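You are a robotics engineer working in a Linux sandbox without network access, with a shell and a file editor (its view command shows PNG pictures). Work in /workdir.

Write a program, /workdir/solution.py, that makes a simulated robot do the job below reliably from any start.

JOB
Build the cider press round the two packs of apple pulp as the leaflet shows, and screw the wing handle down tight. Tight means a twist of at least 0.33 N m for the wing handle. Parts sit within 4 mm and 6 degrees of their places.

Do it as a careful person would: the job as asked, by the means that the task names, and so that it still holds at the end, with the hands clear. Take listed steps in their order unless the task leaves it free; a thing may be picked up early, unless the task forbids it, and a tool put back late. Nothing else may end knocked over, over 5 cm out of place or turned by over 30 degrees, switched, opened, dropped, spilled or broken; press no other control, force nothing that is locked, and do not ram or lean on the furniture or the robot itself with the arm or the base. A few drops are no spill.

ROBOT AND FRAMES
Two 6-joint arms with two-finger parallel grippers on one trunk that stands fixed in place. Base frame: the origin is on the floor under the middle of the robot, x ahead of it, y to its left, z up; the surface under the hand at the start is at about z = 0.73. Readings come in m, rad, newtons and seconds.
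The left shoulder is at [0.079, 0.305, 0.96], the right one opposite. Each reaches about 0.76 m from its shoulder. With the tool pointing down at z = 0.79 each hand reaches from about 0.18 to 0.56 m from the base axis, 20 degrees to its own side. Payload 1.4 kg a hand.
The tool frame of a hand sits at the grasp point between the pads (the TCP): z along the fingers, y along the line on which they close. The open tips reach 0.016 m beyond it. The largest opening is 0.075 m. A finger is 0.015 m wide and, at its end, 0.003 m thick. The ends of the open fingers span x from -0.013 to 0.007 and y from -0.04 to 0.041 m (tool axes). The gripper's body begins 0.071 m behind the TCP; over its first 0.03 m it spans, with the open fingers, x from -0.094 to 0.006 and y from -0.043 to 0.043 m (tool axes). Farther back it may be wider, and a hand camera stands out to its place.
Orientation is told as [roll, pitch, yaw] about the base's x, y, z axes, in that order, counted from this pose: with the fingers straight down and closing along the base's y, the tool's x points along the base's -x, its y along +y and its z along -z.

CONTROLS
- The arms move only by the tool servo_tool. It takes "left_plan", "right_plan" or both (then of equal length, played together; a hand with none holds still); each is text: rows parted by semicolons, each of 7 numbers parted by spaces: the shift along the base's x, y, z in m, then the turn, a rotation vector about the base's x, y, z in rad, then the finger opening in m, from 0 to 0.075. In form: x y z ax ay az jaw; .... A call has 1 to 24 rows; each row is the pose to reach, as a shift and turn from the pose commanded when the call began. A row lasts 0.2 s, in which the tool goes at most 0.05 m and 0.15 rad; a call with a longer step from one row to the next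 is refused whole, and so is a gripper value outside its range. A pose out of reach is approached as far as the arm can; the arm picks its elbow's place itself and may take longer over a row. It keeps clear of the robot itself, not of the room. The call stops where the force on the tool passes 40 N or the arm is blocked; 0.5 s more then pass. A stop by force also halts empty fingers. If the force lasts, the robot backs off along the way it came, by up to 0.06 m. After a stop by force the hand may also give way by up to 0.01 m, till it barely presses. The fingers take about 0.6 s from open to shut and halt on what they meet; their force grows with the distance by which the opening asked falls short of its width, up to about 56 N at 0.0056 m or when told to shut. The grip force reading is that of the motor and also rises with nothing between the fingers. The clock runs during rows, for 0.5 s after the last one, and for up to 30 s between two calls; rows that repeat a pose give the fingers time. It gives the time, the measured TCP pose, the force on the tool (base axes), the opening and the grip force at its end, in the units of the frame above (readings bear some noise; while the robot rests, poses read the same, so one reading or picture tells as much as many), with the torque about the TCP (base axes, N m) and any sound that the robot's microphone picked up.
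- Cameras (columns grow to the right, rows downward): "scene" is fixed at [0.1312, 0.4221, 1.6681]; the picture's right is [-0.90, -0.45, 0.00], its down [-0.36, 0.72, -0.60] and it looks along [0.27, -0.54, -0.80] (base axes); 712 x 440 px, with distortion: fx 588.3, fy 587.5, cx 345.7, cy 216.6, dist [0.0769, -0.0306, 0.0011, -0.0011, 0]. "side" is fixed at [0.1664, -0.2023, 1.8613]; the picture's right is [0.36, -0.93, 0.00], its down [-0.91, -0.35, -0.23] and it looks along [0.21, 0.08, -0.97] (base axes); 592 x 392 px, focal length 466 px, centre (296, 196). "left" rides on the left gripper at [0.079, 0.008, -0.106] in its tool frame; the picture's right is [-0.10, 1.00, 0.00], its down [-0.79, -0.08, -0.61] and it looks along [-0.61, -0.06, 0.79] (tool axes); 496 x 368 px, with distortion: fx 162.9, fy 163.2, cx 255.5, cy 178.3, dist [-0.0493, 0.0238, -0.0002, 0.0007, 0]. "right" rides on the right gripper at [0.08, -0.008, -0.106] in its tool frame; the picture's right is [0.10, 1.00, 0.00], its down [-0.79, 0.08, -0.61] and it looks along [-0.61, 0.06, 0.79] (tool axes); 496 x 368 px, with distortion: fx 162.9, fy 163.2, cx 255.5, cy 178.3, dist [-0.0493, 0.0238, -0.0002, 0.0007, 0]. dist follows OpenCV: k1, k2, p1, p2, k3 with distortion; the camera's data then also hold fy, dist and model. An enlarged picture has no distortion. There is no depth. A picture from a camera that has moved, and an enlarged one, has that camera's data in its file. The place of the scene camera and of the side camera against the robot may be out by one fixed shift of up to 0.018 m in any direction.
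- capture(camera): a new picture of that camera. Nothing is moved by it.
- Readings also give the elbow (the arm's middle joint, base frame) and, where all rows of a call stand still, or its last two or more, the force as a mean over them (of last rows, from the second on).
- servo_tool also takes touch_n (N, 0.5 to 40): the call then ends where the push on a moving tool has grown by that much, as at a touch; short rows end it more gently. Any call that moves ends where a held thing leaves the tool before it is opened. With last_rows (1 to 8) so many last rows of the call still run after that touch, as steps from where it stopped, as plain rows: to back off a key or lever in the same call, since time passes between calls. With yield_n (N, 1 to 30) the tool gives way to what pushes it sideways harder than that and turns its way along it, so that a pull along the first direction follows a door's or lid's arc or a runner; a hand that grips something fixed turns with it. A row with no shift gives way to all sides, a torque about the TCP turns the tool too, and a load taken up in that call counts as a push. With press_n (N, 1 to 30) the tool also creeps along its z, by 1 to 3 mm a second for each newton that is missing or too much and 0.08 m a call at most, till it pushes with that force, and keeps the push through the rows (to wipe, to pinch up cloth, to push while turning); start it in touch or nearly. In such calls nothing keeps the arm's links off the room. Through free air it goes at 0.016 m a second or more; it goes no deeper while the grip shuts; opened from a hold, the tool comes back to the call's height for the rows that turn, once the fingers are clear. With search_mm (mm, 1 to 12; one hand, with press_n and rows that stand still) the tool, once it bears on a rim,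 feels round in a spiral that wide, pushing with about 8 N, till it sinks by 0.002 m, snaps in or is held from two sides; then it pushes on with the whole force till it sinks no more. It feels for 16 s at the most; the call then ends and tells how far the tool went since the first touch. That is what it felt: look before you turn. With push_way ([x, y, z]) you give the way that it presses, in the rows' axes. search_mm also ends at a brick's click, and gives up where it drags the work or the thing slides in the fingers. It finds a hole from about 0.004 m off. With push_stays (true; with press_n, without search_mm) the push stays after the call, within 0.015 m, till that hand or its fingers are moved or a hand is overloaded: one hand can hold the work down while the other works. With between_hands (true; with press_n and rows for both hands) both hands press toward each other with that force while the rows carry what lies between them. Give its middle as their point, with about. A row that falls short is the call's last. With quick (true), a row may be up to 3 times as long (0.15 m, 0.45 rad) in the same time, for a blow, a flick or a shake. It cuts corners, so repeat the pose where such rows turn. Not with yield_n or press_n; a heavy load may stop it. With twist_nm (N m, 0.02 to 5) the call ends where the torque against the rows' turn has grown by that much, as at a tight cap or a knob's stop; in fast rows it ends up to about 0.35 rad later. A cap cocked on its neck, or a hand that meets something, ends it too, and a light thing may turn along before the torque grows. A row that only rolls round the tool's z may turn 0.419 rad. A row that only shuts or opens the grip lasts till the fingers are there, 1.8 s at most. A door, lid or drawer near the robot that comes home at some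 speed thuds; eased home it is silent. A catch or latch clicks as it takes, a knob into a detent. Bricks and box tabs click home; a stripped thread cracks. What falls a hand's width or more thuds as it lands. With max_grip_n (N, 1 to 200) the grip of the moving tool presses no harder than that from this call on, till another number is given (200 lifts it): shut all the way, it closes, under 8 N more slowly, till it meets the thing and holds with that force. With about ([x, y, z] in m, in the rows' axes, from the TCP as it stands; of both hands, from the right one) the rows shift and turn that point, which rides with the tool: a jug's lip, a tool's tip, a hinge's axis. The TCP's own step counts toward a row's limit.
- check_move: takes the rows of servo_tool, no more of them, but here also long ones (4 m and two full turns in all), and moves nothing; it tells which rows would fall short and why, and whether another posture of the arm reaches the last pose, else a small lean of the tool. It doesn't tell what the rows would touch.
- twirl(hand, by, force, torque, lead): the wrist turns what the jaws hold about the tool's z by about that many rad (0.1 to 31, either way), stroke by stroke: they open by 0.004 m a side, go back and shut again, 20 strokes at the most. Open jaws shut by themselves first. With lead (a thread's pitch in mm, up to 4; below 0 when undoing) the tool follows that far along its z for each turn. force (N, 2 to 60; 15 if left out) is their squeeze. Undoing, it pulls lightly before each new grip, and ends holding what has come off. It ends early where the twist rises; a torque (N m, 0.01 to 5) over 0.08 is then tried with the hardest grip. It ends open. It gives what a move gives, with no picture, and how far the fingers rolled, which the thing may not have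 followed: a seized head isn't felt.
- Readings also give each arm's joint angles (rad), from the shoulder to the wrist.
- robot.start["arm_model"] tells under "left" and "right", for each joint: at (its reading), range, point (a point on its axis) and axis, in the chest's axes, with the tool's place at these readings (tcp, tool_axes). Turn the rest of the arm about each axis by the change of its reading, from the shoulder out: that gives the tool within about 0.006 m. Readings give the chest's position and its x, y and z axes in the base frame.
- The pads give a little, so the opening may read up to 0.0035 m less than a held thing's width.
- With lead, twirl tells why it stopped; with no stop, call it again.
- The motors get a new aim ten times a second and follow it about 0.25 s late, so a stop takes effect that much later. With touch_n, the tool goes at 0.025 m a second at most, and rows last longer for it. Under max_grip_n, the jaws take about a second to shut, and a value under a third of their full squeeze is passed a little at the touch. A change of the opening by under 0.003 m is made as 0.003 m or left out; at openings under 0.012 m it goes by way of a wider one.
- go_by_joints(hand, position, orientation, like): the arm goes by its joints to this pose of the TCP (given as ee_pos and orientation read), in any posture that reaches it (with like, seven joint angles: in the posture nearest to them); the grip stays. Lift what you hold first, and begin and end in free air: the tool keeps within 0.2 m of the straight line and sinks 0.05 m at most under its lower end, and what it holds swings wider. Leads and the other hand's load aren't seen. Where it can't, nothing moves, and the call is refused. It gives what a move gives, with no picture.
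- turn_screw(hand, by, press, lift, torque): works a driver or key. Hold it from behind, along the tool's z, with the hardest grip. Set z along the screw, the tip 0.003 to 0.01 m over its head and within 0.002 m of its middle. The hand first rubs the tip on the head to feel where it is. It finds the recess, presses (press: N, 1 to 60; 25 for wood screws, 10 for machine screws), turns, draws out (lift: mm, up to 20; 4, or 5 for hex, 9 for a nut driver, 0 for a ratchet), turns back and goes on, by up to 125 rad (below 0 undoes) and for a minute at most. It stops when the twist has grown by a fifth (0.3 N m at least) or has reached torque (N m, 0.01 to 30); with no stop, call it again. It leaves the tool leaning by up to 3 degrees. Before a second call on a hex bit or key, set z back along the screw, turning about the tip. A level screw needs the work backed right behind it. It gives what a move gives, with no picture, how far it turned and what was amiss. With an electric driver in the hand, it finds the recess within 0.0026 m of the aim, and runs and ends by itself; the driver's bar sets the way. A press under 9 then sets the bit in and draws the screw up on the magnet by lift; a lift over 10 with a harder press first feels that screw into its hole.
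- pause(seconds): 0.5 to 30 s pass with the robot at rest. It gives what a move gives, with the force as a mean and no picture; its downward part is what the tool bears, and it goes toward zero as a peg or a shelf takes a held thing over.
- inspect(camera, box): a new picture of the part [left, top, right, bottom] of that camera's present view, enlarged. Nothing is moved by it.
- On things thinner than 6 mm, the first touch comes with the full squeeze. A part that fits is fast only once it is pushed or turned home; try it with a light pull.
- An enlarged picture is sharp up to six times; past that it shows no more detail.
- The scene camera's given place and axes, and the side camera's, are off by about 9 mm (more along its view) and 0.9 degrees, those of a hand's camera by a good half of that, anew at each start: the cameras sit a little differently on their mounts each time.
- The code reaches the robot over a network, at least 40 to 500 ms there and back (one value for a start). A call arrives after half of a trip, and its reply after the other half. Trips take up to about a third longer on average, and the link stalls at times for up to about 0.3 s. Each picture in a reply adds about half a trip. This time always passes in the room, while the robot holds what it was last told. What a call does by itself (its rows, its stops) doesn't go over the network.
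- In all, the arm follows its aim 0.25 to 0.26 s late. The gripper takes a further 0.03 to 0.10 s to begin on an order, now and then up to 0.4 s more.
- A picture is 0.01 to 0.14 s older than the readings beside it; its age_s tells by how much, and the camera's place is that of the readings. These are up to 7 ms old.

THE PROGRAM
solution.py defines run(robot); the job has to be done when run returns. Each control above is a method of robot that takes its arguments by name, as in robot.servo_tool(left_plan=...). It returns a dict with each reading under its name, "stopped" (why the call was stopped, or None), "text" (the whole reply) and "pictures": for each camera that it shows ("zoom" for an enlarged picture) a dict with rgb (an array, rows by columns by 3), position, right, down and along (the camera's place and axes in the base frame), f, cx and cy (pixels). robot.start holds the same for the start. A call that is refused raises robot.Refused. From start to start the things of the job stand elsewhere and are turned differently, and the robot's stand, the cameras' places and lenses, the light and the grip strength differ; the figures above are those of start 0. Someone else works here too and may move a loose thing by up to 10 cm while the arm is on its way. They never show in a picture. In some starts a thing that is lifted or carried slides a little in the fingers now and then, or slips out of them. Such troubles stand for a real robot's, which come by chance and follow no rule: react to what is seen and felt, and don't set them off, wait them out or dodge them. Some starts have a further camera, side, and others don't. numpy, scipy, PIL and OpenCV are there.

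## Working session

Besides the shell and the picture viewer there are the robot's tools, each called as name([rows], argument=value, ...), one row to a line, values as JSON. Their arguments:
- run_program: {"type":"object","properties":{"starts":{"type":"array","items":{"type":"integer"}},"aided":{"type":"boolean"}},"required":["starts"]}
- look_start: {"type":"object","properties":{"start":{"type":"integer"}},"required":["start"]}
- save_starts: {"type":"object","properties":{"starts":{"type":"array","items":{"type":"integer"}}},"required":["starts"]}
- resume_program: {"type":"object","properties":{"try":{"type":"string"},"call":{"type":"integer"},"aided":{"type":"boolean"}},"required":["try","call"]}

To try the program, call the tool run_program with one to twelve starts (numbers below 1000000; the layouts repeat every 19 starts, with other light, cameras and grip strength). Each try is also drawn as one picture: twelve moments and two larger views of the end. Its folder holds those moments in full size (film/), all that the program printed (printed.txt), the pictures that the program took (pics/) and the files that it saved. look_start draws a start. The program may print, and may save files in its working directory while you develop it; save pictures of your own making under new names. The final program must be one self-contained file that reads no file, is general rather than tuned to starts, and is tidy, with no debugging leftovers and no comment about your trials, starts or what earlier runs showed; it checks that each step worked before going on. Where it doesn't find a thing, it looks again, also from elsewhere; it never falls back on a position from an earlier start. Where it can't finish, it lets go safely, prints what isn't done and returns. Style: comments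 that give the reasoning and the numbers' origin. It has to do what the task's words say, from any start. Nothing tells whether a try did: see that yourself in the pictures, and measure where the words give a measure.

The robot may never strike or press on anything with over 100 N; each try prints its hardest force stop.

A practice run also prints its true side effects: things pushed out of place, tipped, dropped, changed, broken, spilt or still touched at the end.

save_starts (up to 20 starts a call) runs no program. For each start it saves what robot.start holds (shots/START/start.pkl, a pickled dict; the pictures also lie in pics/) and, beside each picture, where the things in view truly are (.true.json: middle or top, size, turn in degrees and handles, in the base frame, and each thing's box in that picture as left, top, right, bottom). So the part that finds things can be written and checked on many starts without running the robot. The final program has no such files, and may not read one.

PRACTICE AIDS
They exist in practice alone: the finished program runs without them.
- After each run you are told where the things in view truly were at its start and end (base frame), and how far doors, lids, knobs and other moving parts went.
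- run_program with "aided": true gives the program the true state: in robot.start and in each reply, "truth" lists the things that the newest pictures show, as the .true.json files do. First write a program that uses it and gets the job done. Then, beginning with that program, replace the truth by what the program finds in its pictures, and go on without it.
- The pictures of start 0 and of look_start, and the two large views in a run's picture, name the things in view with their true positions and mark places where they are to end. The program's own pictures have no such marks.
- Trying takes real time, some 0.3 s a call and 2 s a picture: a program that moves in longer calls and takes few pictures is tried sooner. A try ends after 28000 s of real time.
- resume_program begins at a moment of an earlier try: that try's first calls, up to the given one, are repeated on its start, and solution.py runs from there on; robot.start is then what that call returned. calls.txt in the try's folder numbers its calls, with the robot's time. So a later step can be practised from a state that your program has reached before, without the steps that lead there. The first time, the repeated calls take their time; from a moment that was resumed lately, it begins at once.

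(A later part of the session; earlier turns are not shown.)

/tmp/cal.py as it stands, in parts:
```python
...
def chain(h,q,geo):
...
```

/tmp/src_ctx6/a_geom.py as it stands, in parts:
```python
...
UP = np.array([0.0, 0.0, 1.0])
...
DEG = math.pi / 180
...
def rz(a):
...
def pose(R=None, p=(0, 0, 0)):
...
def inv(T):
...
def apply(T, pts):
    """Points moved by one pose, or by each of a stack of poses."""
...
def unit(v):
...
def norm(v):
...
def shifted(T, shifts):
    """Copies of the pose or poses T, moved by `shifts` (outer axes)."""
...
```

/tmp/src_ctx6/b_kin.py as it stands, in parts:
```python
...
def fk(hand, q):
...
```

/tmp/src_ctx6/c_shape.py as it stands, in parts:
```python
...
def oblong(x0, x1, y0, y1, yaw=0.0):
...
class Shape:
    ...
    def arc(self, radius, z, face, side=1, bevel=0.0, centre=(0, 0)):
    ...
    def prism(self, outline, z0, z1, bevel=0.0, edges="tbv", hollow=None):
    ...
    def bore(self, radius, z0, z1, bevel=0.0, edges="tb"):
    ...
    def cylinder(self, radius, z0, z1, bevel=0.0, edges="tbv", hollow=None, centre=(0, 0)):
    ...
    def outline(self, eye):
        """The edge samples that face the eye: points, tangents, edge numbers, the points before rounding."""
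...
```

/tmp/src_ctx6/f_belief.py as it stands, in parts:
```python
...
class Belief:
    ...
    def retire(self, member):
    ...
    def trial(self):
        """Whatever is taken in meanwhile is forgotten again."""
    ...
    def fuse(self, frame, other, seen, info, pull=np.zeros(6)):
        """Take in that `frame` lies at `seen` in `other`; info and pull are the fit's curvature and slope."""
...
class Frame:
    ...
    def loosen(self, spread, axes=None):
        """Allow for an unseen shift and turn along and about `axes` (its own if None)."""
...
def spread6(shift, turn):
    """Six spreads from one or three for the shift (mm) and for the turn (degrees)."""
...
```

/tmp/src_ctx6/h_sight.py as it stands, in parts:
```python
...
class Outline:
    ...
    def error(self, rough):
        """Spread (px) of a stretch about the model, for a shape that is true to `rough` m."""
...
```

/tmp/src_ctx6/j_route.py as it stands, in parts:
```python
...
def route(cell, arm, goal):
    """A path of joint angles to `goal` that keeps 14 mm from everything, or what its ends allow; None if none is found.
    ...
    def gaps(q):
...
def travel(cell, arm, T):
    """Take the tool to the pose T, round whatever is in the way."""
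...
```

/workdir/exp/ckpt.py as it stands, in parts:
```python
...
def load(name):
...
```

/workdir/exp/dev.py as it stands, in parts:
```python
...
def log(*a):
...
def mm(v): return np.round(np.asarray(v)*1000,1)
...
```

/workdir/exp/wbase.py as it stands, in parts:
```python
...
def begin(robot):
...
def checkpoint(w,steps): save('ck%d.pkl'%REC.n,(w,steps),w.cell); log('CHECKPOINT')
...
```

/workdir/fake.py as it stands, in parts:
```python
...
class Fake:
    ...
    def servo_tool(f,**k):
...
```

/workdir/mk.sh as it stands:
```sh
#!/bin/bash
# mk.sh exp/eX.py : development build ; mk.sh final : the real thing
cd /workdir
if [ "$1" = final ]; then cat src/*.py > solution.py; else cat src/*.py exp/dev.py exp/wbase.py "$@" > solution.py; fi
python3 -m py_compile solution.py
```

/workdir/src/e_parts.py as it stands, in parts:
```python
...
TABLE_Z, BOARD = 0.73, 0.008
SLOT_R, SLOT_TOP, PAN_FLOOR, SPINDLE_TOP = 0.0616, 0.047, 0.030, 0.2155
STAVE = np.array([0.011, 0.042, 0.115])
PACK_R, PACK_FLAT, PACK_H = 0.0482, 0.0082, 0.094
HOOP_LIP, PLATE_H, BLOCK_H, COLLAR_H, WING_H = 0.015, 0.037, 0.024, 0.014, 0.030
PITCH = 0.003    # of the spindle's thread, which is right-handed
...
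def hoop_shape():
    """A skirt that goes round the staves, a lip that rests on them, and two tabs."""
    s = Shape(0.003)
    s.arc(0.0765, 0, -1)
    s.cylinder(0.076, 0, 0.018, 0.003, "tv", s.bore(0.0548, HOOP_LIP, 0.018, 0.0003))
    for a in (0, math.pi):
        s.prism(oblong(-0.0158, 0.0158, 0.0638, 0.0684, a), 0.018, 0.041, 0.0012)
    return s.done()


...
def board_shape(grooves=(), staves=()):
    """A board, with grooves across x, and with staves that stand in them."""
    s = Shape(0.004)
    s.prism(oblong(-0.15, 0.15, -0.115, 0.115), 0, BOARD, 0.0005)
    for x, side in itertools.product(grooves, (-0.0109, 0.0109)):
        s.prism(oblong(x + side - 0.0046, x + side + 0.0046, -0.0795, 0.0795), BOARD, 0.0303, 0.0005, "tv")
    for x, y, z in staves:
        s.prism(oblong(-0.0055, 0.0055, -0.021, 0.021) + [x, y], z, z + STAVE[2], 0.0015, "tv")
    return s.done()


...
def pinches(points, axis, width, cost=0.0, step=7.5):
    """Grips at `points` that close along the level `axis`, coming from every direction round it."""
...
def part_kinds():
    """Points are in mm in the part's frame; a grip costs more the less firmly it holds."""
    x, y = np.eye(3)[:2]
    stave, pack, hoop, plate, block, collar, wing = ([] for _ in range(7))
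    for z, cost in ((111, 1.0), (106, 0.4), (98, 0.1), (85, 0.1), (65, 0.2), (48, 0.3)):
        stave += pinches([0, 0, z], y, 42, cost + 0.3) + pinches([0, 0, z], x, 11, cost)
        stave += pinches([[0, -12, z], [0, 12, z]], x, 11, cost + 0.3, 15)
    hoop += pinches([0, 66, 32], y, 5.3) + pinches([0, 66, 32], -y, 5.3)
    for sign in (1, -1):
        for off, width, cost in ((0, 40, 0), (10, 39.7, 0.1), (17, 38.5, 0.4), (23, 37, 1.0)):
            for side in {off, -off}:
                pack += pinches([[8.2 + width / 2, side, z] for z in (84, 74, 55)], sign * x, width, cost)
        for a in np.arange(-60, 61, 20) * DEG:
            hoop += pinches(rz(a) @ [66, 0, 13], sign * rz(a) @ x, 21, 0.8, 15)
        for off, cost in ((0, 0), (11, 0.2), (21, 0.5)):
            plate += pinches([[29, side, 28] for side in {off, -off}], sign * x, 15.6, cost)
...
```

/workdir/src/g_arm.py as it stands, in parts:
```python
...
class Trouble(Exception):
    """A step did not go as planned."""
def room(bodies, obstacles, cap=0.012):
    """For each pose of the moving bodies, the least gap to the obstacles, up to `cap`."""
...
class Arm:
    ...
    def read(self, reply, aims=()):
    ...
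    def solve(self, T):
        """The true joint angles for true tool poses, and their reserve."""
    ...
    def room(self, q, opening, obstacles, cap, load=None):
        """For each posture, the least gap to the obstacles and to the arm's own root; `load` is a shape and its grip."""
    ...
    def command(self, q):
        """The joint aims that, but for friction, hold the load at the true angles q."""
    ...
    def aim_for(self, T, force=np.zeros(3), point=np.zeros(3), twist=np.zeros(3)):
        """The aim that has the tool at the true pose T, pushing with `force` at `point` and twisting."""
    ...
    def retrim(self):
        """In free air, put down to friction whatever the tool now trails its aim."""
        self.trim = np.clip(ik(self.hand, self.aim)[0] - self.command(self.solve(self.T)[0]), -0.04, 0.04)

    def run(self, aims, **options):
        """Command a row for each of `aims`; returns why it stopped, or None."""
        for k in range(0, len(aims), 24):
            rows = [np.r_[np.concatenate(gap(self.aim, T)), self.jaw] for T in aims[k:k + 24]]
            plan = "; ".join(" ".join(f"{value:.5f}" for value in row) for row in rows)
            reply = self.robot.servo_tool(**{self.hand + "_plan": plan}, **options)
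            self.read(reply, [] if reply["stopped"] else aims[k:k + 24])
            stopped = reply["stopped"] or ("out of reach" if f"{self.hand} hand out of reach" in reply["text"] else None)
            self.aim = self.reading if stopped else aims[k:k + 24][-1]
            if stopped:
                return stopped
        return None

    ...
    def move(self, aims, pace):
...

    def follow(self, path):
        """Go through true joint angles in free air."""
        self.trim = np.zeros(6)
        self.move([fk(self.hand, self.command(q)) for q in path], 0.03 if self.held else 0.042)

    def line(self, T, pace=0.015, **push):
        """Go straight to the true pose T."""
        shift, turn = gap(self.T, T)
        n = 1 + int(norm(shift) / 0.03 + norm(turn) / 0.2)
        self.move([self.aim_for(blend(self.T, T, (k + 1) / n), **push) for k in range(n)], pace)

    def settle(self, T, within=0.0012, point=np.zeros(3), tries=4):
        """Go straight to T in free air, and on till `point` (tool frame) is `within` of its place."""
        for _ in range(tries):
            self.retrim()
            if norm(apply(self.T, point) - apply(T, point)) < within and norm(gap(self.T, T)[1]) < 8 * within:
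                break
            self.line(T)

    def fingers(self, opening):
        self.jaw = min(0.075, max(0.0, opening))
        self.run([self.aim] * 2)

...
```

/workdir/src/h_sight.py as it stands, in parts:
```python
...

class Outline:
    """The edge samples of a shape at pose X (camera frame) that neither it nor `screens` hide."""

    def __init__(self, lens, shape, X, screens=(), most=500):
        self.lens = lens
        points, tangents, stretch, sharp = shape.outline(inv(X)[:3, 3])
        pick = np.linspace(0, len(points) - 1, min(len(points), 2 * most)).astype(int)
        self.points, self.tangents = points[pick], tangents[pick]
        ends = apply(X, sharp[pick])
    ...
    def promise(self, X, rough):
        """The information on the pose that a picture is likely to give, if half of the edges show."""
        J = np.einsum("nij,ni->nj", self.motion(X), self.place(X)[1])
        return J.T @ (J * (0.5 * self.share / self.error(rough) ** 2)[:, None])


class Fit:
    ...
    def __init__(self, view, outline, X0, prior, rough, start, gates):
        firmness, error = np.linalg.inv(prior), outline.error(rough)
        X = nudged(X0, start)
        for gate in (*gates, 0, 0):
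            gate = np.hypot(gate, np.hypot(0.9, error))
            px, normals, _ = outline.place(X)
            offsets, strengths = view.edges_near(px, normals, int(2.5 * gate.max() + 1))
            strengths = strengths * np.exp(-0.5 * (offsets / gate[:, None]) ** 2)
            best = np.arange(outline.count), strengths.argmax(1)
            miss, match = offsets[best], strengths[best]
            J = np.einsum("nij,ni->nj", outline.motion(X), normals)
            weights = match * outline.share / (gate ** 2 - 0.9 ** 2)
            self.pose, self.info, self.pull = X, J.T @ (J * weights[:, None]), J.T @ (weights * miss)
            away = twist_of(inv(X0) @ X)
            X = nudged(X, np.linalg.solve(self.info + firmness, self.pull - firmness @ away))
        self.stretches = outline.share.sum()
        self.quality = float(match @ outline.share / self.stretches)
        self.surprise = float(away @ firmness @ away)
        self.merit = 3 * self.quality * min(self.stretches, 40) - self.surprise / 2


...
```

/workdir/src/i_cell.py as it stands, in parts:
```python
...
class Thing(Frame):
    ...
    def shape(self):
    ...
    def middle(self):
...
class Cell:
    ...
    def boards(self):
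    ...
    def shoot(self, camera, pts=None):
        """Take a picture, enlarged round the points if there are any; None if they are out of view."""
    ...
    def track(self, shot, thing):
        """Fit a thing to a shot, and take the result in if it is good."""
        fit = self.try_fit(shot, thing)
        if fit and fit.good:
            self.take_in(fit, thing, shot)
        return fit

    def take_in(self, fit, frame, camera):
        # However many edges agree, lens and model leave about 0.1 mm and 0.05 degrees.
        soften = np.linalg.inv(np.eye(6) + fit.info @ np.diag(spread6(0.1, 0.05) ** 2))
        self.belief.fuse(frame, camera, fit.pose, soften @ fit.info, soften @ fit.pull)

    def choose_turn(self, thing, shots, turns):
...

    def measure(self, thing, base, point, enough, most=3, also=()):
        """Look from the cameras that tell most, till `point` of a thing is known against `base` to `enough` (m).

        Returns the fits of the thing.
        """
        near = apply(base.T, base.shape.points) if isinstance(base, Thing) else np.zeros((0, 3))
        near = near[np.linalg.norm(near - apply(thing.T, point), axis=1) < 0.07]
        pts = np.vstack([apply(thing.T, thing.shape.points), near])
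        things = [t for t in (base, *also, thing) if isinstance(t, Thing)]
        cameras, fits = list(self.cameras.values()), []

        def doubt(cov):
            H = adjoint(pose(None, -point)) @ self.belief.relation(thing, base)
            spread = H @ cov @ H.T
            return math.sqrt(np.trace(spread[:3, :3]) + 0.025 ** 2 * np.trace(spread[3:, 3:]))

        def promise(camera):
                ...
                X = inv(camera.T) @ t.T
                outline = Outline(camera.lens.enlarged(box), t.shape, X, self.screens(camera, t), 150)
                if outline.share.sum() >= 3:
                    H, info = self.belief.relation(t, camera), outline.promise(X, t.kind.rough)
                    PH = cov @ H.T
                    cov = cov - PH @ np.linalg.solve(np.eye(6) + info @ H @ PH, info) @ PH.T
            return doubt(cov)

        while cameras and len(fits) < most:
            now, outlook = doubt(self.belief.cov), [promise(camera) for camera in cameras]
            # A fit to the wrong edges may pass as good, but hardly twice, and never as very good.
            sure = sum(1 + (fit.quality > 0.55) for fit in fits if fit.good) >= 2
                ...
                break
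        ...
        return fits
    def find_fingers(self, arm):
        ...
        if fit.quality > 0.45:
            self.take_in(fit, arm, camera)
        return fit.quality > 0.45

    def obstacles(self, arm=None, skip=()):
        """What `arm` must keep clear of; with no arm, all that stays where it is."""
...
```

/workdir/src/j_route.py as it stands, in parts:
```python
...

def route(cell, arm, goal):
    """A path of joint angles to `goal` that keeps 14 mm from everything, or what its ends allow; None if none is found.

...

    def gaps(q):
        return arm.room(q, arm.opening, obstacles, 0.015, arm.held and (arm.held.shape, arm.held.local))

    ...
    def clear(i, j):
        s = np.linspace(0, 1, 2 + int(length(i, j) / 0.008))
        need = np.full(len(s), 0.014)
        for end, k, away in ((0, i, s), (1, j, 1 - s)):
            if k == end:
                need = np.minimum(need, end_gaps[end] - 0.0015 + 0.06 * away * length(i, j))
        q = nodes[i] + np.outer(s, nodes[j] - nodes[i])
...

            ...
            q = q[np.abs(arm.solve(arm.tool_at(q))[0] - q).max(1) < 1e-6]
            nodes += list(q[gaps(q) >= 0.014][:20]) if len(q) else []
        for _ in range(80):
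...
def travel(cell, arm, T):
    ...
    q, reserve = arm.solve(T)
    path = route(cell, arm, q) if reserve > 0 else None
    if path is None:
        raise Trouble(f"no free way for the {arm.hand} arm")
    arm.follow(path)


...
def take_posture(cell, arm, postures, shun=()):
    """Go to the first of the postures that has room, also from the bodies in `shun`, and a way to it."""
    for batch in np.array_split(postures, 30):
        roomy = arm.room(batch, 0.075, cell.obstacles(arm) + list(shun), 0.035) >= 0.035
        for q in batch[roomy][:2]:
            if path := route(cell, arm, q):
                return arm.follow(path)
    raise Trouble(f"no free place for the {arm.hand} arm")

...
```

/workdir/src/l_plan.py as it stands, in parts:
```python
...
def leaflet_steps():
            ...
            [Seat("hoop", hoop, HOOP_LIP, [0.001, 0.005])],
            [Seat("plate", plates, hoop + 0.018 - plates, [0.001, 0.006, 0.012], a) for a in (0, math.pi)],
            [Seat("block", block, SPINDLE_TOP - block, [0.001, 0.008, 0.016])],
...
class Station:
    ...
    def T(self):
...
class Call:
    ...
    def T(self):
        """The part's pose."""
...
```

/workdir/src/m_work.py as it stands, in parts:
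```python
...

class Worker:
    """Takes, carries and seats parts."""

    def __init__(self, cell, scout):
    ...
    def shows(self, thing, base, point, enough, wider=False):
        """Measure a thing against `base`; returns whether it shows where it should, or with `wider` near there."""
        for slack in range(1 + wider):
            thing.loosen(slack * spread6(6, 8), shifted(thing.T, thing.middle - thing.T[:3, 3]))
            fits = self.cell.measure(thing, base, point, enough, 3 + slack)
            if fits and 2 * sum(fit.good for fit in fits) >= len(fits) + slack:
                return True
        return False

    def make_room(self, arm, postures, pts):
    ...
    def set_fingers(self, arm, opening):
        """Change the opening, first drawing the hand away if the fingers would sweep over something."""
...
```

```bash
cd /workdir && cp -r src /tmp/src_027 && python3 - <<'EOF'
import re
def sub(f,a,b,n=1):
    s=open('src/'+f).read(); assert s.count(a)>=1,(f,a); assert n==0 or s.count(a)==n,(f,a,s.count(a)); open('src/'+f,'w').write(s.replace(a,b))
sub('e_parts.py','''    s.arc(0.0765, 0, -1)
    s.cylinder(0.076, 0, 0.018, 0.003, "tv", s.bore(0.0548, HOOP_LIP, 0.018, 0.0003))
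    for a in (0, math.pi):
        s.prism(oblong(-0.0158, 0.0158, 0.0638, 0.0684, a), 0.018, 0.041, 0.0012)''','''    s.arc(0.0762, 0, -1)
    s.arc(0.0736, HOOP_H, 1)
    s.cylinder(0.0759, 0, HOOP_H, 0.002, "v", s.bore(0.0548, HOOP_LIP, HOOP_H, 0.0003))
    for a in (0, math.pi):
        s.prism(oblong(-0.0157, 0.0157, 0.0632, 0.0675, a), HOOP_H, 0.0412, 0.0012)''')
sub('e_parts.py','HOOP_LIP, PLATE_H, BLOCK_H, COLLAR_H, WING_H = 0.015, 0.037,','HOOP_LIP, HOOP_H, PLATE_H, BLOCK_H, COLLAR_H, WING_H = 0.015, 0.0173, 0.037,')
sub('e_parts.py','pinches([0, 66, 32], y, 5.3) + pinches([0, 66, 32], -y, 5.3)','pinches([0, 65.4, 32], y, 5.3) + pinches([0, 65.4, 32], -y, 5.3)')
sub('e_parts.py','SLOT_R, SLOT_TOP, PAN_FLOOR, SPINDLE_TOP = 0.0616, 0.047, 0.030, 0.2155','SLOT_R, SLOT_TOP, PAN_FLOOR, SPINDLE_TOP, RAIL_H = 0.0616, 0.047, 0.030, 0.2155, 0.0223')
sub('e_parts.py','BOARD, 0.0303, 0.0005, "tv")','BOARD, BOARD + RAIL_H, 0.0005, "tv")')
sub('l_plan.py','hoop + 0.018 - plates','hoop + HOOP_H - plates')
# route margins
sub('j_route.py','''def route(cell, arm, goal):
    """A path of joint angles to `goal` that keeps 14 mm from everything, or what its ends allow; None if none is found.''','''def route(cell, arm, goal, margin=0.014):
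    """A path of joint angles to `goal` that keeps `margin` from everything, or what its ends allow; None if none is found.''')
sub('j_route.py','obstacles, 0.015, arm.held','obstacles, margin + 0.001, arm.held')
sub('j_route.py','need = np.full(len(s), 0.014)','need = np.full(len(s), margin)')
sub('j_route.py','0.0015 + 0.06 * away','0.0015 + 4 * margin * away')
sub('j_route.py','q[gaps(q) >= 0.014]','q[gaps(q) >= margin]')
sub('j_route.py','''    path = route(cell, arm, q) if reserve > 0 else None
    if path is None:
        raise Trouble(f"no free way for the {arm.hand} arm")
    arm.follow(path)''','''    for margin in (0.014, 0.008, 0.004) if reserve > 0 else ():
        if path := route(cell, arm, q, margin):
            return arm.follow(path, margin / 0.014)
    raise Trouble(f"no free way for the {arm.hand} arm")''')
sub('j_route.py','''    for batch in np.array_split(postures, 30):
        roomy = arm.room(batch, 0.075, cell.obstacles(arm) + list(shun), 0.035) >= 0.035
        for q in batch[roomy][:2]:
            if path := route(cell, arm, q):
                return arm.follow(path)
''','''    margins = itertools.chain((0.014, 0.014, 0.008), itertools.repeat(0.004, 12))
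    for batch in np.array_split(postures, 30):
        roomy = arm.room(batch, 0.075, cell.obstacles(arm) + list(shun), 0.035) >= 0.035
        for q, margin in zip(batch[roomy][:2], margins):
            if path := route(cell, arm, q, margin):
                return arm.follow(path, margin / 0.014)
''')
sub('g_arm.py','''    def follow(self, path):
        """Go through true joint angles in free air."""
        self.trim = np.zeros(6)
        self.move([fk(self.hand, self.command(q)) for q in path], 0.03 if self.held else 0.042)''','''    def follow(self, path, haste):
        """Go through true joint angles in free air; the less the haste, the less it cuts corners."""
        self.trim = np.zeros(6)
        self.move([fk(self.hand, self.command(q)) for q in path], haste * (0.03 if self.held else 0.042))''')
sub('g_arm.py','self.command(self.solve(self.T)[0]), -0.04, 0.04)','self.command(self.solve(self.T)[0]), -0.025, 0.025)')
sub('g_arm.py','''            self.line(T)

    def fingers''','''            self.line(T)
        if norm(apply(self.T, point) - apply(T, point)) > 0.005:
            raise Trouble(f"something holds the {self.hand} hand back")

    def fingers''')
sub('g_arm.py','def run(self, aims, **options):','def run(self, aims):')
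sub('g_arm.py','plan}, **options)','plan})')
sub('g_arm.py','def line(self, T, pace=0.015, **push):','def line(self, T, pace=0.015):')
sub('g_arm.py','(k + 1) / n), **push) for','(k + 1) / n)) for')
# sight: size errors
sub('h_sight.py','''class Outline:''','''def softened(info, X, middle):
    """What is left of a fit's information, as a factor. Lens and model leave about 0.1 mm and 0.05 degrees however
    many edges agree; and a size that is out by half a percent puts the thing that much farther off or nearer."""
    ray = np.r_[middle - inv(X)[:3, 3], np.zeros(3)]
    return np.linalg.inv(np.eye(6) + info @ (np.diag(spread6(0.1, 0.05) ** 2) + 0.005 ** 2 * np.outer(ray, ray)))


class Outline:''')
sub('h_sight.py','''        return J.T @ (J * (0.5 * self.share / self.error(rough) ** 2)[:, None])''','''        info = J.T @ (J * (0.5 * self.share / self.error(rough) ** 2)[:, None])
        return softened(info, X, self.points.mean(0)) @ info''')
sub('h_sight.py','''        self.stretches = outline.share.sum()
''','''        soften = softened(self.info, X, outline.points.mean(0))
        self.info, self.pull, self.stretches = soften @ self.info, soften @ self.pull, outline.share.sum()
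''')
sub('i_cell.py','''            self.take_in(fit, thing, shot)
        return fit

    def take_in(self, fit, frame, camera):
        # However many edges agree, lens and model leave about 0.1 mm and 0.05 degrees.
        soften = np.linalg.inv(np.eye(6) + fit.info @ np.diag(spread6(0.1, 0.05) ** 2))
        self.belief.fuse(frame, camera, fit.pose, soften @ fit.info, soften @ fit.pull)
''','''            self.belief.fuse(thing, shot, fit.pose, fit.info, fit.pull)
        return fit

    def reconcile(self, thing, shots):
        """Track a thing in all the shots, beginning with the one whose fit the others bear out best; returns the fits."""
        def fits(order):
            return [fit for shot in order if (fit := self.track(shot, thing))]

        def merit(order):
            with self.belief.trial():
                return sum(fit.merit for fit in fits(order))

        return fits(max((shots[k:] + shots[:k] for k in range(len(shots))), key=merit, default=[]))

    @contextlib.contextmanager
    def all_views(self, pts, marks):
        """Shots of the points from every camera, each with the `marks` tracked in it."""
        shots = [shot for camera in self.cameras.values() if (shot := self.shoot(camera, pts))]
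        for shot, mark in itertools.product(shots, marks):
            self.track(shot, mark)
        yield shots
        for shot in shots:
            self.belief.retire(shot)
''')
sub('i_cell.py','self.take_in(fit, arm, camera)','self.belief.fuse(arm, camera, fit.pose, fit.info, fit.pull)')
sub('i_cell.py','def measure(self, thing, base, point, enough, most=3, also=()):','def measure(self, thing, base, point, enough):')
sub('i_cell.py','for t in (base, *also, thing) if','for t in (base, thing) if')
sub('i_cell.py','len(fits) < most:','len(fits) < 3:')
sub('m_work.py','''        for slack in range(1 + wider):
            thing.loosen(slack * spread6(6, 8), shifted(thing.T, thing.middle - thing.T[:3, 3]))
            fits = self.cell.measure(thing, base, point, enough, 3 + slack)
            if fits and 2 * sum(fit.good for fit in fits) >= len(fits) + slack:
                return True
        return False
''','''        fits = self.cell.measure(thing, base, point, enough)
        if wider and not borne_out(fits):
            thing.loosen(spread6(6, 8), pose(None, thing.middle))
            pts = thing.middle + 1.4 * (apply(thing.T, thing.shape.points) - thing.middle)
            with self.cell.all_views(pts, [base] * isinstance(base, Thing)) as shots:
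                fits = self.cell.reconcile(thing, shots)
        return borne_out(fits)
''')
sub('m_work.py','''

class Worker:''','''

def borne_out(fits):
    """Whether most of the edges that the fits had to go by were found."""
    votes = [(min(fit.stretches, 20), fit.good) for fit in fits]
    return 2 * sum(weight * good for weight, good in votes) >= sum(weight for weight, _ in votes) > 0


class Worker:''')
EOF
grep -n "def merit\|trial" src/i_cell.py | head; sed -n 1,25p src/m_work.py
```

```text
112:        def merit(order):
113:            with self.belief.trial():
130:        def merit(T):


# ------------------------------------------------------------------ handling
WEIGHTS = {"pack": 2.7, "stave": 0.4, "hoop": 2.0, "plate": 0.5, "block": 0.6, "collar": 0.5, "wing": 1.0}    # N


def borne_out(fits):
    """Whether most of the edges that the fits had to go by were found."""
    votes = [(min(fit.stretches, 20), fit.good) for fit in fits]
    return 2 * sum(weight * good for weight, good in votes) >= sum(weight for weight, _ in votes) > 0


class Worker:
    """Takes, carries and seats parts."""

    def __init__(self, cell, scout):
        self.cell, self.scout, self.width = cell, scout, 0.0

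    def shows(self, thing, base, point, enough, wider=False):
        """Measure a thing against `base`; returns whether it shows where it should, or with `wider` near there."""
        fits = self.cell.measure(thing, base, point, enough)
        if wider and not borne_out(fits):
            thing.loosen(spread6(6, 8), pose(None, thing.middle))
            pts = thing.middle + 1.4 * (apply(thing.T, thing.shape.points) - thing.middle)
            with self.cell.all_views(pts, [base] * isinstance(base, Thing)) as shots:
```

```bash
cd /workdir && python3 - <<'EOF'
import re
s=open('src/m_work.py').read()
s=s.replace('''def borne_out(fits):
    """Whether most of the edges that the fits had to go by were found."""
    votes = [(min(fit.stretches, 20), fit.good) for fit in fits]
    return 2 * sum(weight * good for weight, good in votes) >= sum(weight for weight, _ in votes) > 0
''','''def support(fits):
    """The share of good ones among the fits; one that saw little of the thing counts less."""
    return np.average([0] + [fit.good for fit in fits], weights=[0.1] + [min(fit.stretches, 20) for fit in fits])
''')
s=s.replace('''        fits = self.cell.measure(thing, base, point, enough)
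        if wider and not borne_out(fits):
            thing.loosen(spread6(6, 8), pose(None, thing.middle))
            pts = thing.middle + 1.4 * (apply(thing.T, thing.shape.points) - thing.middle)
            with self.cell.all_views(pts, [base] * isinstance(base, Thing)) as shots:
                fits = self.cell.reconcile(thing, shots)
        return borne_out(fits)
''','''        if (there := support(self.cell.measure(thing, base, point, enough)) > 0.45) or not wider:
            return there
        thing.loosen(spread6(6, 8), pose(None, thing.middle))
        pts = thing.middle + 1.4 * (apply(thing.T, thing.shape.points) - thing.middle)
        with self.cell.all_views(pts, [base] * isinstance(base, Thing)) as shots:
            return support(self.cell.reconcile(thing, shots)) > 0.55
''')
open('src/m_work.py','w').write(s)
EOF
cat > /tmp/q5.py <<'EOF'
exec(open('/workdir/devlib.py').read())
for s in (0,4,7,10,13,15,17,18):
    c,sc=load('/workdir/scenes/%d.pkl'%s); print('==',s,'pan',np.round(c.pan.T[:2,3],2),[(b.name,np.round(b.T[:2,3],2)) for b in c.boards()])
    for t in c.things:
        if t.T[2,2]<0.97 and t.name!='collar': print('  ',t.name,np.round(t.middle,3),'up',np.round(t.T[2,:3],2),'axis z',np.round(t.T[:3,2],2),'y',np.round(t.T[:3,1],2))
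EOF
python3 /tmp/q5.py; grep -B14 -m1 TROUBLE runs/027_start29/log.txt | cut -c1-170; grep -B9 -m1 TROUBLE runs/027_start24/log.txt | cut -c1-250; grep -H "left the\|slip" runs/027*/log.txt | cut -c1-220
```

```text
== 0 pan [ 0.53 -0.23] [('board', array([ 0.51, -0.51])), ('rack', array([0.5 , 0.08]))]
   pack [ 0.307 -0.077  0.75 ] up [-1.   -0.01  0.  ] axis z [0.74 0.67 0.  ] y [-0.67  0.74 -0.01]
   pack [0.312 0.135 0.751] up [-0.97  0.25  0.  ] axis z [-0.63 -0.78  0.  ] y [ 0.75 -0.61  0.25]
== 4 pan [0.54 0.03] [('board', array([ 0.49, -0.25])), ('rack', array([0.51, 0.34]))]
   pack [0.296 0.299 0.749] up [ 1. -0. -0.] axis z [ 0.89 -0.45 -0.  ] y [-0.45 -0.89 -0.  ]
== 7 pan [0.48 0.14] [('board', array([ 0.47, -0.13])), ('rack', array([0.46, 0.42]))]
   pack [0.274 0.329 0.751] up [-0.99 -0.17 -0.  ] axis z [ 0.46  0.89 -0.  ] y [-0.88  0.45 -0.17]
== 10 pan [ 0.54 -0.25] [('board', array([ 0.48, -0.5 ])), ('rack', array([0.51, 0.1 ]))]
== 13 pan [0.51 0.2 ] [('rack', array([0.51, 0.5 ])), ('board', array([ 0.51, -0.08]))]
   wing [ 0.346 -0.026  0.749] up [0.29 0.27 0.92] axis z [-0.4  -0.02  0.92] y [0.6  0.75 0.27]
== 15 pan [0.44 0.15] [('board', array([ 0.4 , -0.15])), ('rack', array([0.4 , 0.43]))]
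   wing [ 0.222 -0.098  0.745] up [ 0.98 -0.18 -0.02] axis z [-0.91 -0.41 -0.02] y [-0.4   0.9  -0.18]
== 17 pan [ 0.46 -0.06] [('rack', array([0.45, 0.25])), ('board', array([ 0.44, -0.35]))]
   wing [ 0.265 -0.292  0.744] up [ 0.98 -0.18 -0.03] axis z [-0.92 -0.4  -0.03] y [-0.38  0.91 -0.18]
== 18 pan [0.53 0.07] [('board', array([ 0.5, -0.2])), ('rack', array([0.49, 0.39]))]
   pack [0.383 0.56  0.75 ] up [ 1.   -0.   -0.01] axis z [-0.05 -1.   -0.01] y [-1.    0.05 -0.  ]
   wing [ 0.332 -0.09   0.749] up [0.13 0.33 0.94] axis z [-0.35  0.01  0.94] y [0.87 0.37 0.33]
 43   see 43 right pan q0.75 n34 s2 [-1.8 -0.9  0.4] [-0.22  0.15 -0.05] 
 47   see 47 right pan q0.68 n138 s2 [-0.2  0.8 -0.4] [-0.23  0.1   0.02] 
 50   see 50 right pan q0.71 n118 s5 [-0.9 -2.6 -0.2] [-0.04  0.19 -0.37] 
 53   see 53 right pan q0.73 n166 s2 [0.8 0.9 1.6] [ 0.16 -0.   -0.05] 
 56 CHECKPOINT
 56 PLAN pack 0 right w37 z84: [ 0.4  -0.01] e82 o22 d0 c0.0 > [ 0.57 -0.27] e82 o22 d5 c2.2 SEAT 6s
 61   see 61 right pack q0.65 n26 s0 [ 0.9 -0.1  0.7] [-0.09  0.04 -0.02] 
 63   see 63 right pack q0.68 n26 s0 [0.2 0.4 0.2] [-0.08  0.05 -0.09] 
 69 taken gap 37.1 width 37.0 F [-2.5 -3.2 -3.3] aim-read [-0.8  0.3  9.2] grip 58.3
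 70   see 70 scene pack q0.72 n32 s1 [-1.6 -2.9 -0.5] [-0.61  0.22  0.23] 
 71   see 71 right pack q0.68 n26 s0 [ 0.1  0.9 -0. ] [-0.07 -0.01  0.03] 
 71 in hand [ 0.2 -0.4  1.7] [ 0.21 -0.57 -0.17] 
 71    off [-192.8  233.    10.7] [  7.07 -16.05 148.97] F [-2.5 -3.2 -3.3] aim-read [-0.8  0.3  9.2] gap 37.1 t 154.0
 72    >> servo_tool stopped in row 8 (right hand): the held thing left the tool; the commanded pose is now the measured one ['stopped in row 8 (right hand): the held thi
 72 TROUBLE the right arm was stopped: stopped in row 8 (right hand): the held thing left the tool; the commanded pose is now the measured one held True gap 0.0 at [ 0.49
162 PLAN stave -22 right w11 z106: [0.44 0.26] e22 o22 d0 c0.0 > [ 0.52 -0.04] e22 o22 d5 c0.3 SEAT 1s
167   see 167 right stave q0.64 n23 s0 [ 0.1 -0.3  0.1] [-0.13 -0.11 -0.28] 
170   see 170 right stave q0.62 n22 s1 [-0.1 -0.1 -0.5] [-0.04 -0.04 -0.95] 
171   see 171 left stave q0.71 n28 s2 [ 0.6 -0.6  0.4] [-0.04  0.16  0.36] 
177 taken gap 10.0 width 11.0 F [ 1.2  1.8 -0.8] aim-read [0.6 2.2 9.4] grip 57.8
178   see 178 right stave q0.71 n22 s0 [-0.4  0.1  0.2] [-0.4   0.21  0.07] 
178 in hand [-2.9 -0.  -1.5] [ 0.03 -0.59 -0.21] REVISED [ 0.52 -0.04] e23 o22 d9 c0.5
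178    off [ 233.7 -201.2    6.9] [ 0.11  0.09 28.04] F [ 1.2  1.8 -0.8] aim-read [0.6 2.2 9.4] gap 10.0 t 393.6
179    >> servo_tool stopped in row 6 (right hand): the held thing left the tool; the commanded pose is now the measured one ['stopped in row 6 (right hand): the held thing left the tool; the commanded pose is now the measured one']
179 TROUBLE the right arm was stopped: stopped in row 6 (right hand): the held thing left the tool; the commanded pose is now the measured one held True gap 0.0 at [0.457 0.231 0.92 ] t 399.3
runs/027_start24/log.txt:179    >> servo_tool stopped in row 6 (right hand): the held thing left the tool; the commanded pose is now the measured one ['stopped in row 6 (right hand): the held thing left the tool; the com
runs/027_start24/log.txt:179 TROUBLE the right arm was stopped: stopped in row 6 (right hand): the held thing left the tool; the commanded pose is now the measured one held True gap 0.0 at [0.457 0.231 0.92 ] t 399.3
runs/027_start25/log.txt:486    >> servo_tool stopped in row 9 (left hand): the held thing left the tool; the commanded pose is now the measured one ['stopped in row 9 (left hand): the held thing left the tool; the comma
runs/027_start25/log.txt:486 TROUBLE the left arm was stopped: stopped in row 9 (left hand): the held thing left the tool; the commanded pose is now the measured one held True gap 0.0 at [ 0.574 -0.088  0.791] t 744.9
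runs/027_start29/log.txt: 72    >> servo_tool stopped in row 8 (right hand): the held thing left the tool; the commanded pose is now the measured one ['stopped in row 8 (right hand): the held thing left the tool; the com
runs/027_start29/log.txt: 72 TROUBLE the right arm was stopped: stopped in row 8 (right hand): the held thing left the tool; the commanded pose is now the measured one held True gap 0.0 at [ 0.496 -0.081  0.856] t 158.9
```

```bash
cd /workdir && ls shots/4/pics | head -12; python3 mont.py /tmp/a.png 3 0.9 shots/{0,4,7,18,15,17}/pics/000_scene.png
```

```text
000_left.json
000_left.png
000_left.true.json
000_right.json
000_right.png
000_right.true.json
000_scene.json
000_scene.png
000_scene.true.json
000_side.json
000_side.png
000_side.true.json
```

View /tmp/a.png

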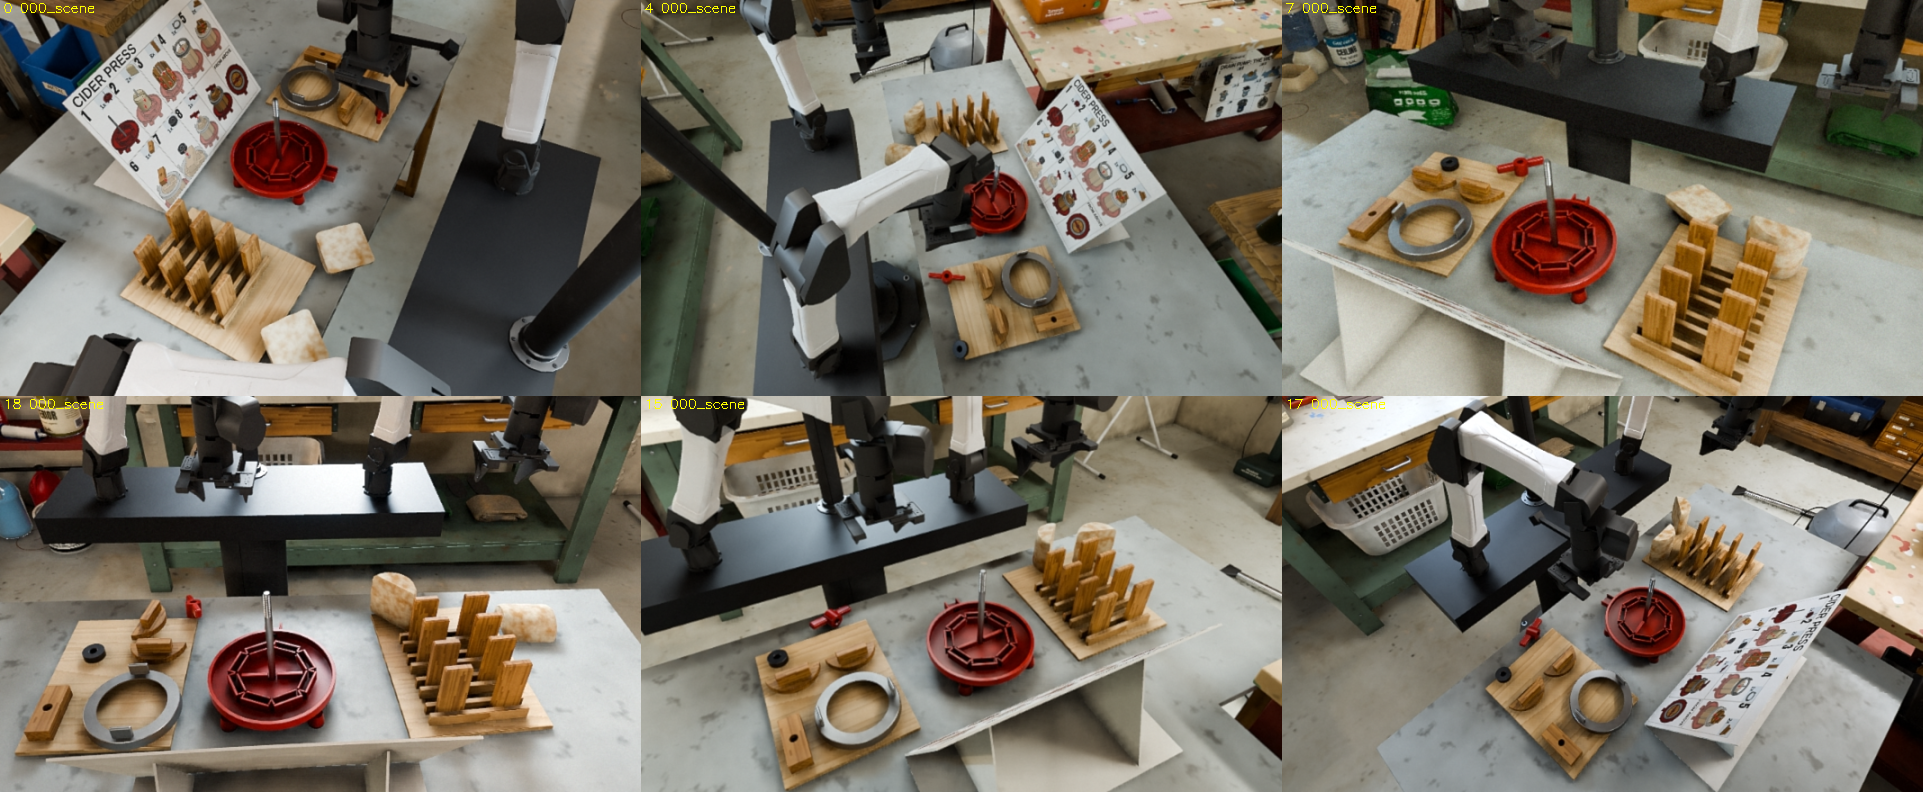

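```bash
cd /workdir && cat > exp/t3.py <<'EOF'
def main(robot,s):
    w,steps=begin(robot); c=w.cell
    if robot.start['time_s']==0: checkpoint(w,steps)
    pack=[t for t in c.things if t.name=='pack' and t.T[2,0]>0.9][0]; arm=c.arms['left']
    for press,tilt in ((6,0),(14,0)):
        opts=[]
        for sy in (1,-1):
            y=sy*pack.T[:3,1]; y=unit(y*[1,1,0]); T=pose(np.c_[np.cross(y,-UP),y,-UP],[*pack.middle[:2],TABLE_Z+0.022+0.016]); opts.append((arm.solve(T)[1],T))
        T=max(opts,key=lambda o:o[0])[1]; rel=inv(pack.T)@T
        w.set_fingers(arm,0.075); travel(c,arm,shifted(T,0.05*UP))
        pack.loosen(spread6(2,2)); w.shows(pack,arm,pack.shape.middle,0.001); T=pack.T@rel
        arm.settle(shifted(T,0.012*UP),0.001); pack.loosen(spread6(1,1)); w.shows(pack,arm,pack.shape.middle,0.001); T=pack.T@rel; arm.settle(shifted(T,0.008*UP),0.001)
        arm.move([arm.aim_for(T,-press*UP)],0.005); log('pinch down',mm(arm.T[:3,3]-T[:3,3]),arm.force,mm(arm.opening))
        c.shoot(c.cameras['right'],apply(pack.T,pack.shape.corners)+0.0); 
        arm.fingers(0); log('pinch shut',mm(arm.T[:3,3]-T[:3,3]),arm.force,mm(arm.opening),REC.last['left_grasp_force'])
        try:
            for up in (0,0.01,0.025,0.04):
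                arm.move([arm.aim_for(shifted(T,up*UP))],0.005); log('pinch up',up,mm(arm.T[:3,3]-T[:3,3]),arm.force,mm(arm.opening),REC.last['left_grasp_force'])
            r=robot.pause(seconds=3); arm.read(r); log('pinch hold',mm(arm.opening),arm.force)
            c.shoot(c.cameras['right'],apply(pack.T,1.3*pack.shape.corners))
            if arm.opening>0.06:
                arm.move([arm.aim_for(shifted(T,0.002*UP))],0.005); log('pinch back',mm(arm.opening))
        except Trouble as e: log('pinch',e)
        arm.line(shifted(T,0.04*UP)) if arm.opening<0.06 else None
        arm.fingers(0.075); arm.line(shifted(T,0.06*UP))
EOF
./mk.sh exp/t3.py
```

```text
(no output)
```

run_program(starts=[4])

```text
start 4: the program ran to its end; ended at 172 s after 94 calls; force stops 0; side effects: none; picture: runs/029_start4/film.png
truly, at the start (base frame, m): press pan middle [0.524, 0.025, 0.838], turned -83.0 degrees; oak stave middle [0.621, 0.383, 0.796], turned -87.0 degrees; oak stave middle [0.625, 0.293, 0.796], turned -87.0 degrees; oak stave middle [0.566, 0.381, 0.796], turned -87.0 degrees; oak stave middle [0.57, 0.291, 0.796], turned -87.0 degrees; oak stave middle [0.511, 0.378, 0.796], turned -87.0 degrees; oak stave middle [0.515, 0.288, 0.796], turned -87.0 degrees; oak stave middle [0.456, 0.376, 0.796], turned -87.0 degrees; oak stave middle [0.46, 0.286, 0.796], turned -87.0 degrees; pack of apple pulp middle [0.38, 0.398, 0.786], turned -140.0 degrees; half round plate middle [0.45, -0.197, 0.757], turned -90.0 degrees; pack of apple pulp middle [0.297, 0.293, 0.75], turned -117.0 degrees; half round plate middle [0.449, -0.309, 0.757], turned -90.0 degrees; basket hoop middle [0.563, -0.223, 0.759], turned -90.0 degrees; bridge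 block middle [0.58, -0.336, 0.751], turned -90.0 degrees; thrust collar middle [0.34, -0.343, 0.745], turned -164.0 degrees
truly, at the end (base frame, m): press pan middle [0.524, 0.025, 0.838], turned -83.0 degrees; oak stave middle [0.621, 0.383, 0.796], turned -87.0 degrees; oak stave middle [0.625, 0.293, 0.796], turned -87.0 degrees; oak stave middle [0.566, 0.381, 0.796], turned -87.0 degrees; oak stave middle [0.57, 0.291, 0.796], turned -87.0 degrees; oak stave middle [0.511, 0.378, 0.796], turned -87.0 degrees; oak stave middle [0.515, 0.288, 0.796], turned -87.0 degrees; oak stave middle [0.456, 0.376, 0.796], turned -87.0 degrees; oak stave middle [0.46, 0.286, 0.796], turned -87.0 degrees; pack of apple pulp middle [0.38, 0.398, 0.786], turned -140.0 degrees; half round plate middle [0.45, -0.197, 0.757], turned -90.0 degrees; pack of apple pulp middle [0.298, 0.294, 0.75], turned -117.0 degrees; half round plate middle [0.449, -0.309, 0.757], turned -90.0 degrees; basket hoop middle [0.563, -0.223, 0.759], turned -90.0 degrees; bridge block middle [0.58, -0.336, 0.751], turned -90.0 degrees; thrust collar middle [0.34, -0.343, 0.745], turned -164.0 degrees
```

```bash
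cd /workdir; ./lg 029_start4 'pinch|CHECK|>>|Error|Trouble'
```

```text
 57 CHECKPOINT
 69 pinch down [ 1.4 -1.5 -0.9] [-0.9  0.9  2.4] 75.0
 71 pinch shut [ 1.3 -0.6  2.8] [-0.6 -1.4  6.4] 65.9 50.6
 72 pinch up 0 [ 1.3 -0.5  3.1] [ 0.6 -1.2  1.8] 65.9 50.5
 73    >> servo_tool stopped in row 5 (left hand): the held thing left the tool; the commanded pose is now the measured one ['stopped in row 5 (left hand): the held 
 73 pinch the left arm was stopped: stopped in row 5 (left hand): the held thing left the tool; the commanded pose is now the measured one
 87 pinch down [ 0.9 -1.  -0.8] [-1.2  0.1 12.5] 75.0
 89 pinch shut [ 0.8 -0.9  4.9] [-0.3 -0.4 17.3] 61.9 50.6
 90 pinch up 0 [ 1.3 -0.2  7.1] [ 2.  -0.4  5.9] 58.8 47.0
 91    >> servo_tool stopped in row 5 (left hand): the held thing left the tool; the commanded pose is now the measured one ['stopped in row 5 (left hand): the held 
 91 pinch the left arm was stopped: stopped in row 5 (left hand): the held thing left the tool; the commanded pose is now the measured one
```

```bash
cd /workdir && cat > exp/t3.py <<'EOF'
def main(robot,s):
    w,steps=begin(robot); c=w.cell
    if robot.start['time_s']==0: checkpoint(w,steps)
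    pack=[t for t in c.things if t.name=='pack' and t.T[2,0]>0.9][0]; arm=c.arms['left']
    def shut(force):
        r=robot.servo_tool(left_plan='0 0 0 0 0 0 0;0 0 0 0 0 0 0',max_grip_n=force); arm.read(r); arm.jaw=0
    w.set_fingers(arm,0.075)
    for tilt,force,z in ((0,15,47),(8,200,47),(-8,200,47),(16,200,47),(-16,200,47),(23,200,47),(-23,200,47),(0,200,80),(16,15,47),(-16,15,47)):
        opts=[]
        for sy in (1,-1):
            out=rz(tilt*DEG)@[1,0,0]; y=sy*np.cross(UP,out); rel=pose(np.c_[np.cross(y,-out),y,-out],0.0463*out+[0,0,z/1000]); opts.append((arm.solve(pack.T@rel)[1],rel))
        rel=max(opts,key=lambda o:o[0])[1]; T=pack.T@rel; a=T[:3,2]
        try:
            travel(c,arm,shifted(T,-0.03*a))
            pack.loosen(spread6([.3,3,3],[3,.3,.3])); w.shows(pack,arm,pack.shape.middle,0.002,wider=True); T=pack.T@rel
            arm.settle(shifted(T,-0.008*a),0.001)
            arm.move([arm.aim_for(T,8*a)],0.005); s='pinch tilt %d force %d z %d: down %s %.1f'%(tilt,force,z,mm((arm.T[:3,3]-T[:3,3])@T[:3,:3]),arm.force@a)
            shut(force); s+=' shut %s %.1f gap %.1f grip %.0f'%(mm((arm.T[:3,3]-T[:3,3])@T[:3,:3]),arm.force@a,1000*arm.opening,REC.last['left_grasp_force'])
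            log(s); T=arm.T
            arm.move([arm.aim_for(shifted(T,0.02*UP),2.7*UP)],0.005); log('pinch up',mm(arm.T[:3,3]-T[:3,3]),mm(arm.opening))
            r=robot.pause(seconds=3); arm.read(r); log('pinch hold',mm(arm.opening),arm.force)
            arm.move([arm.aim_for(shifted(T,0.001*UP))],0.005); log('pinch back',mm(arm.opening))
        except Trouble as e: log('pinch',str(e)[:80])
        if arm.opening<0.06: arm.line(shifted(arm.T,-0.03*a))
        arm.fingers(0.075); arm.line(shifted(arm.T,-0.03*a))
EOF
./mk.sh exp/t3.py; echo "029_start4 57" > resume.txt
```

```text
(no output)
```

resume_program(try="029_start4", call=57)

```text
start 4: the program ran to its end; ended at 228 s after 88 calls; force stops 1, the hardest at 41 N; side effects: none; picture: runs/030_start4/film.png
truly, at the start (base frame, m): press pan middle [0.524, 0.025, 0.838], turned -83.0 degrees; oak stave middle [0.621, 0.383, 0.796], turned -87.0 degrees; oak stave middle [0.625, 0.293, 0.796], turned -87.0 degrees; oak stave middle [0.566, 0.381, 0.796], turned -87.0 degrees; oak stave middle [0.57, 0.291, 0.796], turned -87.0 degrees; oak stave middle [0.511, 0.378, 0.796], turned -87.0 degrees; oak stave middle [0.515, 0.288, 0.796], turned -87.0 degrees; oak stave middle [0.456, 0.376, 0.796], turned -87.0 degrees; oak stave middle [0.46, 0.286, 0.796], turned -87.0 degrees; pack of apple pulp middle [0.38, 0.398, 0.786], turned -140.0 degrees; half round plate middle [0.45, -0.197, 0.757], turned -90.0 degrees; pack of apple pulp middle [0.297, 0.293, 0.75], turned -117.0 degrees; half round plate middle [0.449, -0.309, 0.757], turned -90.0 degrees; basket hoop middle [0.563, -0.223, 0.759], turned -90.0 degrees; bridge block middle [0.58, -0.336, 0.751],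 turned -90.0 degrees; thrust collar middle [0.34, -0.343, 0.745], turned -164.0 degrees
truly, at the end (base frame, m): press pan middle [0.524, 0.025, 0.838], turned -83.0 degrees; oak stave middle [0.621, 0.383, 0.796], turned -87.0 degrees; oak stave middle [0.625, 0.293, 0.796], turned -87.0 degrees; oak stave middle [0.566, 0.381, 0.796], turned -87.0 degrees; oak stave middle [0.57, 0.291, 0.796], turned -87.0 degrees; oak stave middle [0.511, 0.378, 0.796], turned -87.0 degrees; oak stave middle [0.515, 0.288, 0.796], turned -87.0 degrees; oak stave middle [0.456, 0.376, 0.796], turned -87.0 degrees; oak stave middle [0.46, 0.286, 0.796], turned -87.0 degrees; pack of apple pulp middle [0.38, 0.398, 0.786], turned -142.0 degrees; half round plate middle [0.45, -0.197, 0.757], turned -90.0 degrees; pack of apple pulp middle [0.298, 0.294, 0.75], turned -117.0 degrees; half round plate middle [0.449, -0.309, 0.757], turned -90.0 degrees; basket hoop middle [0.563, -0.223, 0.759], turned -90.0 degrees; bridge block middle [0.58, -0.336, 0.751], turned -90.0 degrees; thrust collar middle [0.34, -0.343, 0.745], turned -164.0 degrees
```

```bash
cd /workdir; ./lg 030_start4 'pinch|Error|Trouble'
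```

```text
 64 pinch tilt 0 force 15 z 47: down [-1.6 -0.1  0.3] -7.2 shut [-2.1 -0.5 -3.6] -9.6 gap 66.8 grip 4
 65 pinch the left arm was stopped: stopped in row 6 (left hand): the held thing left the 
 75 pinch tilt 8 force 200 z 47: down [-0.6 -0.7  0.2] -6.3 shut [ -3.7   3.9 -17.7] -4.1 gap 0.0 grip 39
 76 pinch up [ 3.3  0.4 39.9] 0.0
 77 pinch hold 0.0 [ 0.3  0.2 -0.3]
 78 pinch back 0.0
 87 pinch something holds the left hand back
 95 pinch something holds the left hand back
103 pinch something holds the left hand back
111 pinch something holds the left hand back
119 pinch something holds the left hand back
127 pinch something holds the left hand back
135 pinch something holds the left hand back
143 pinch something holds the left hand back
```

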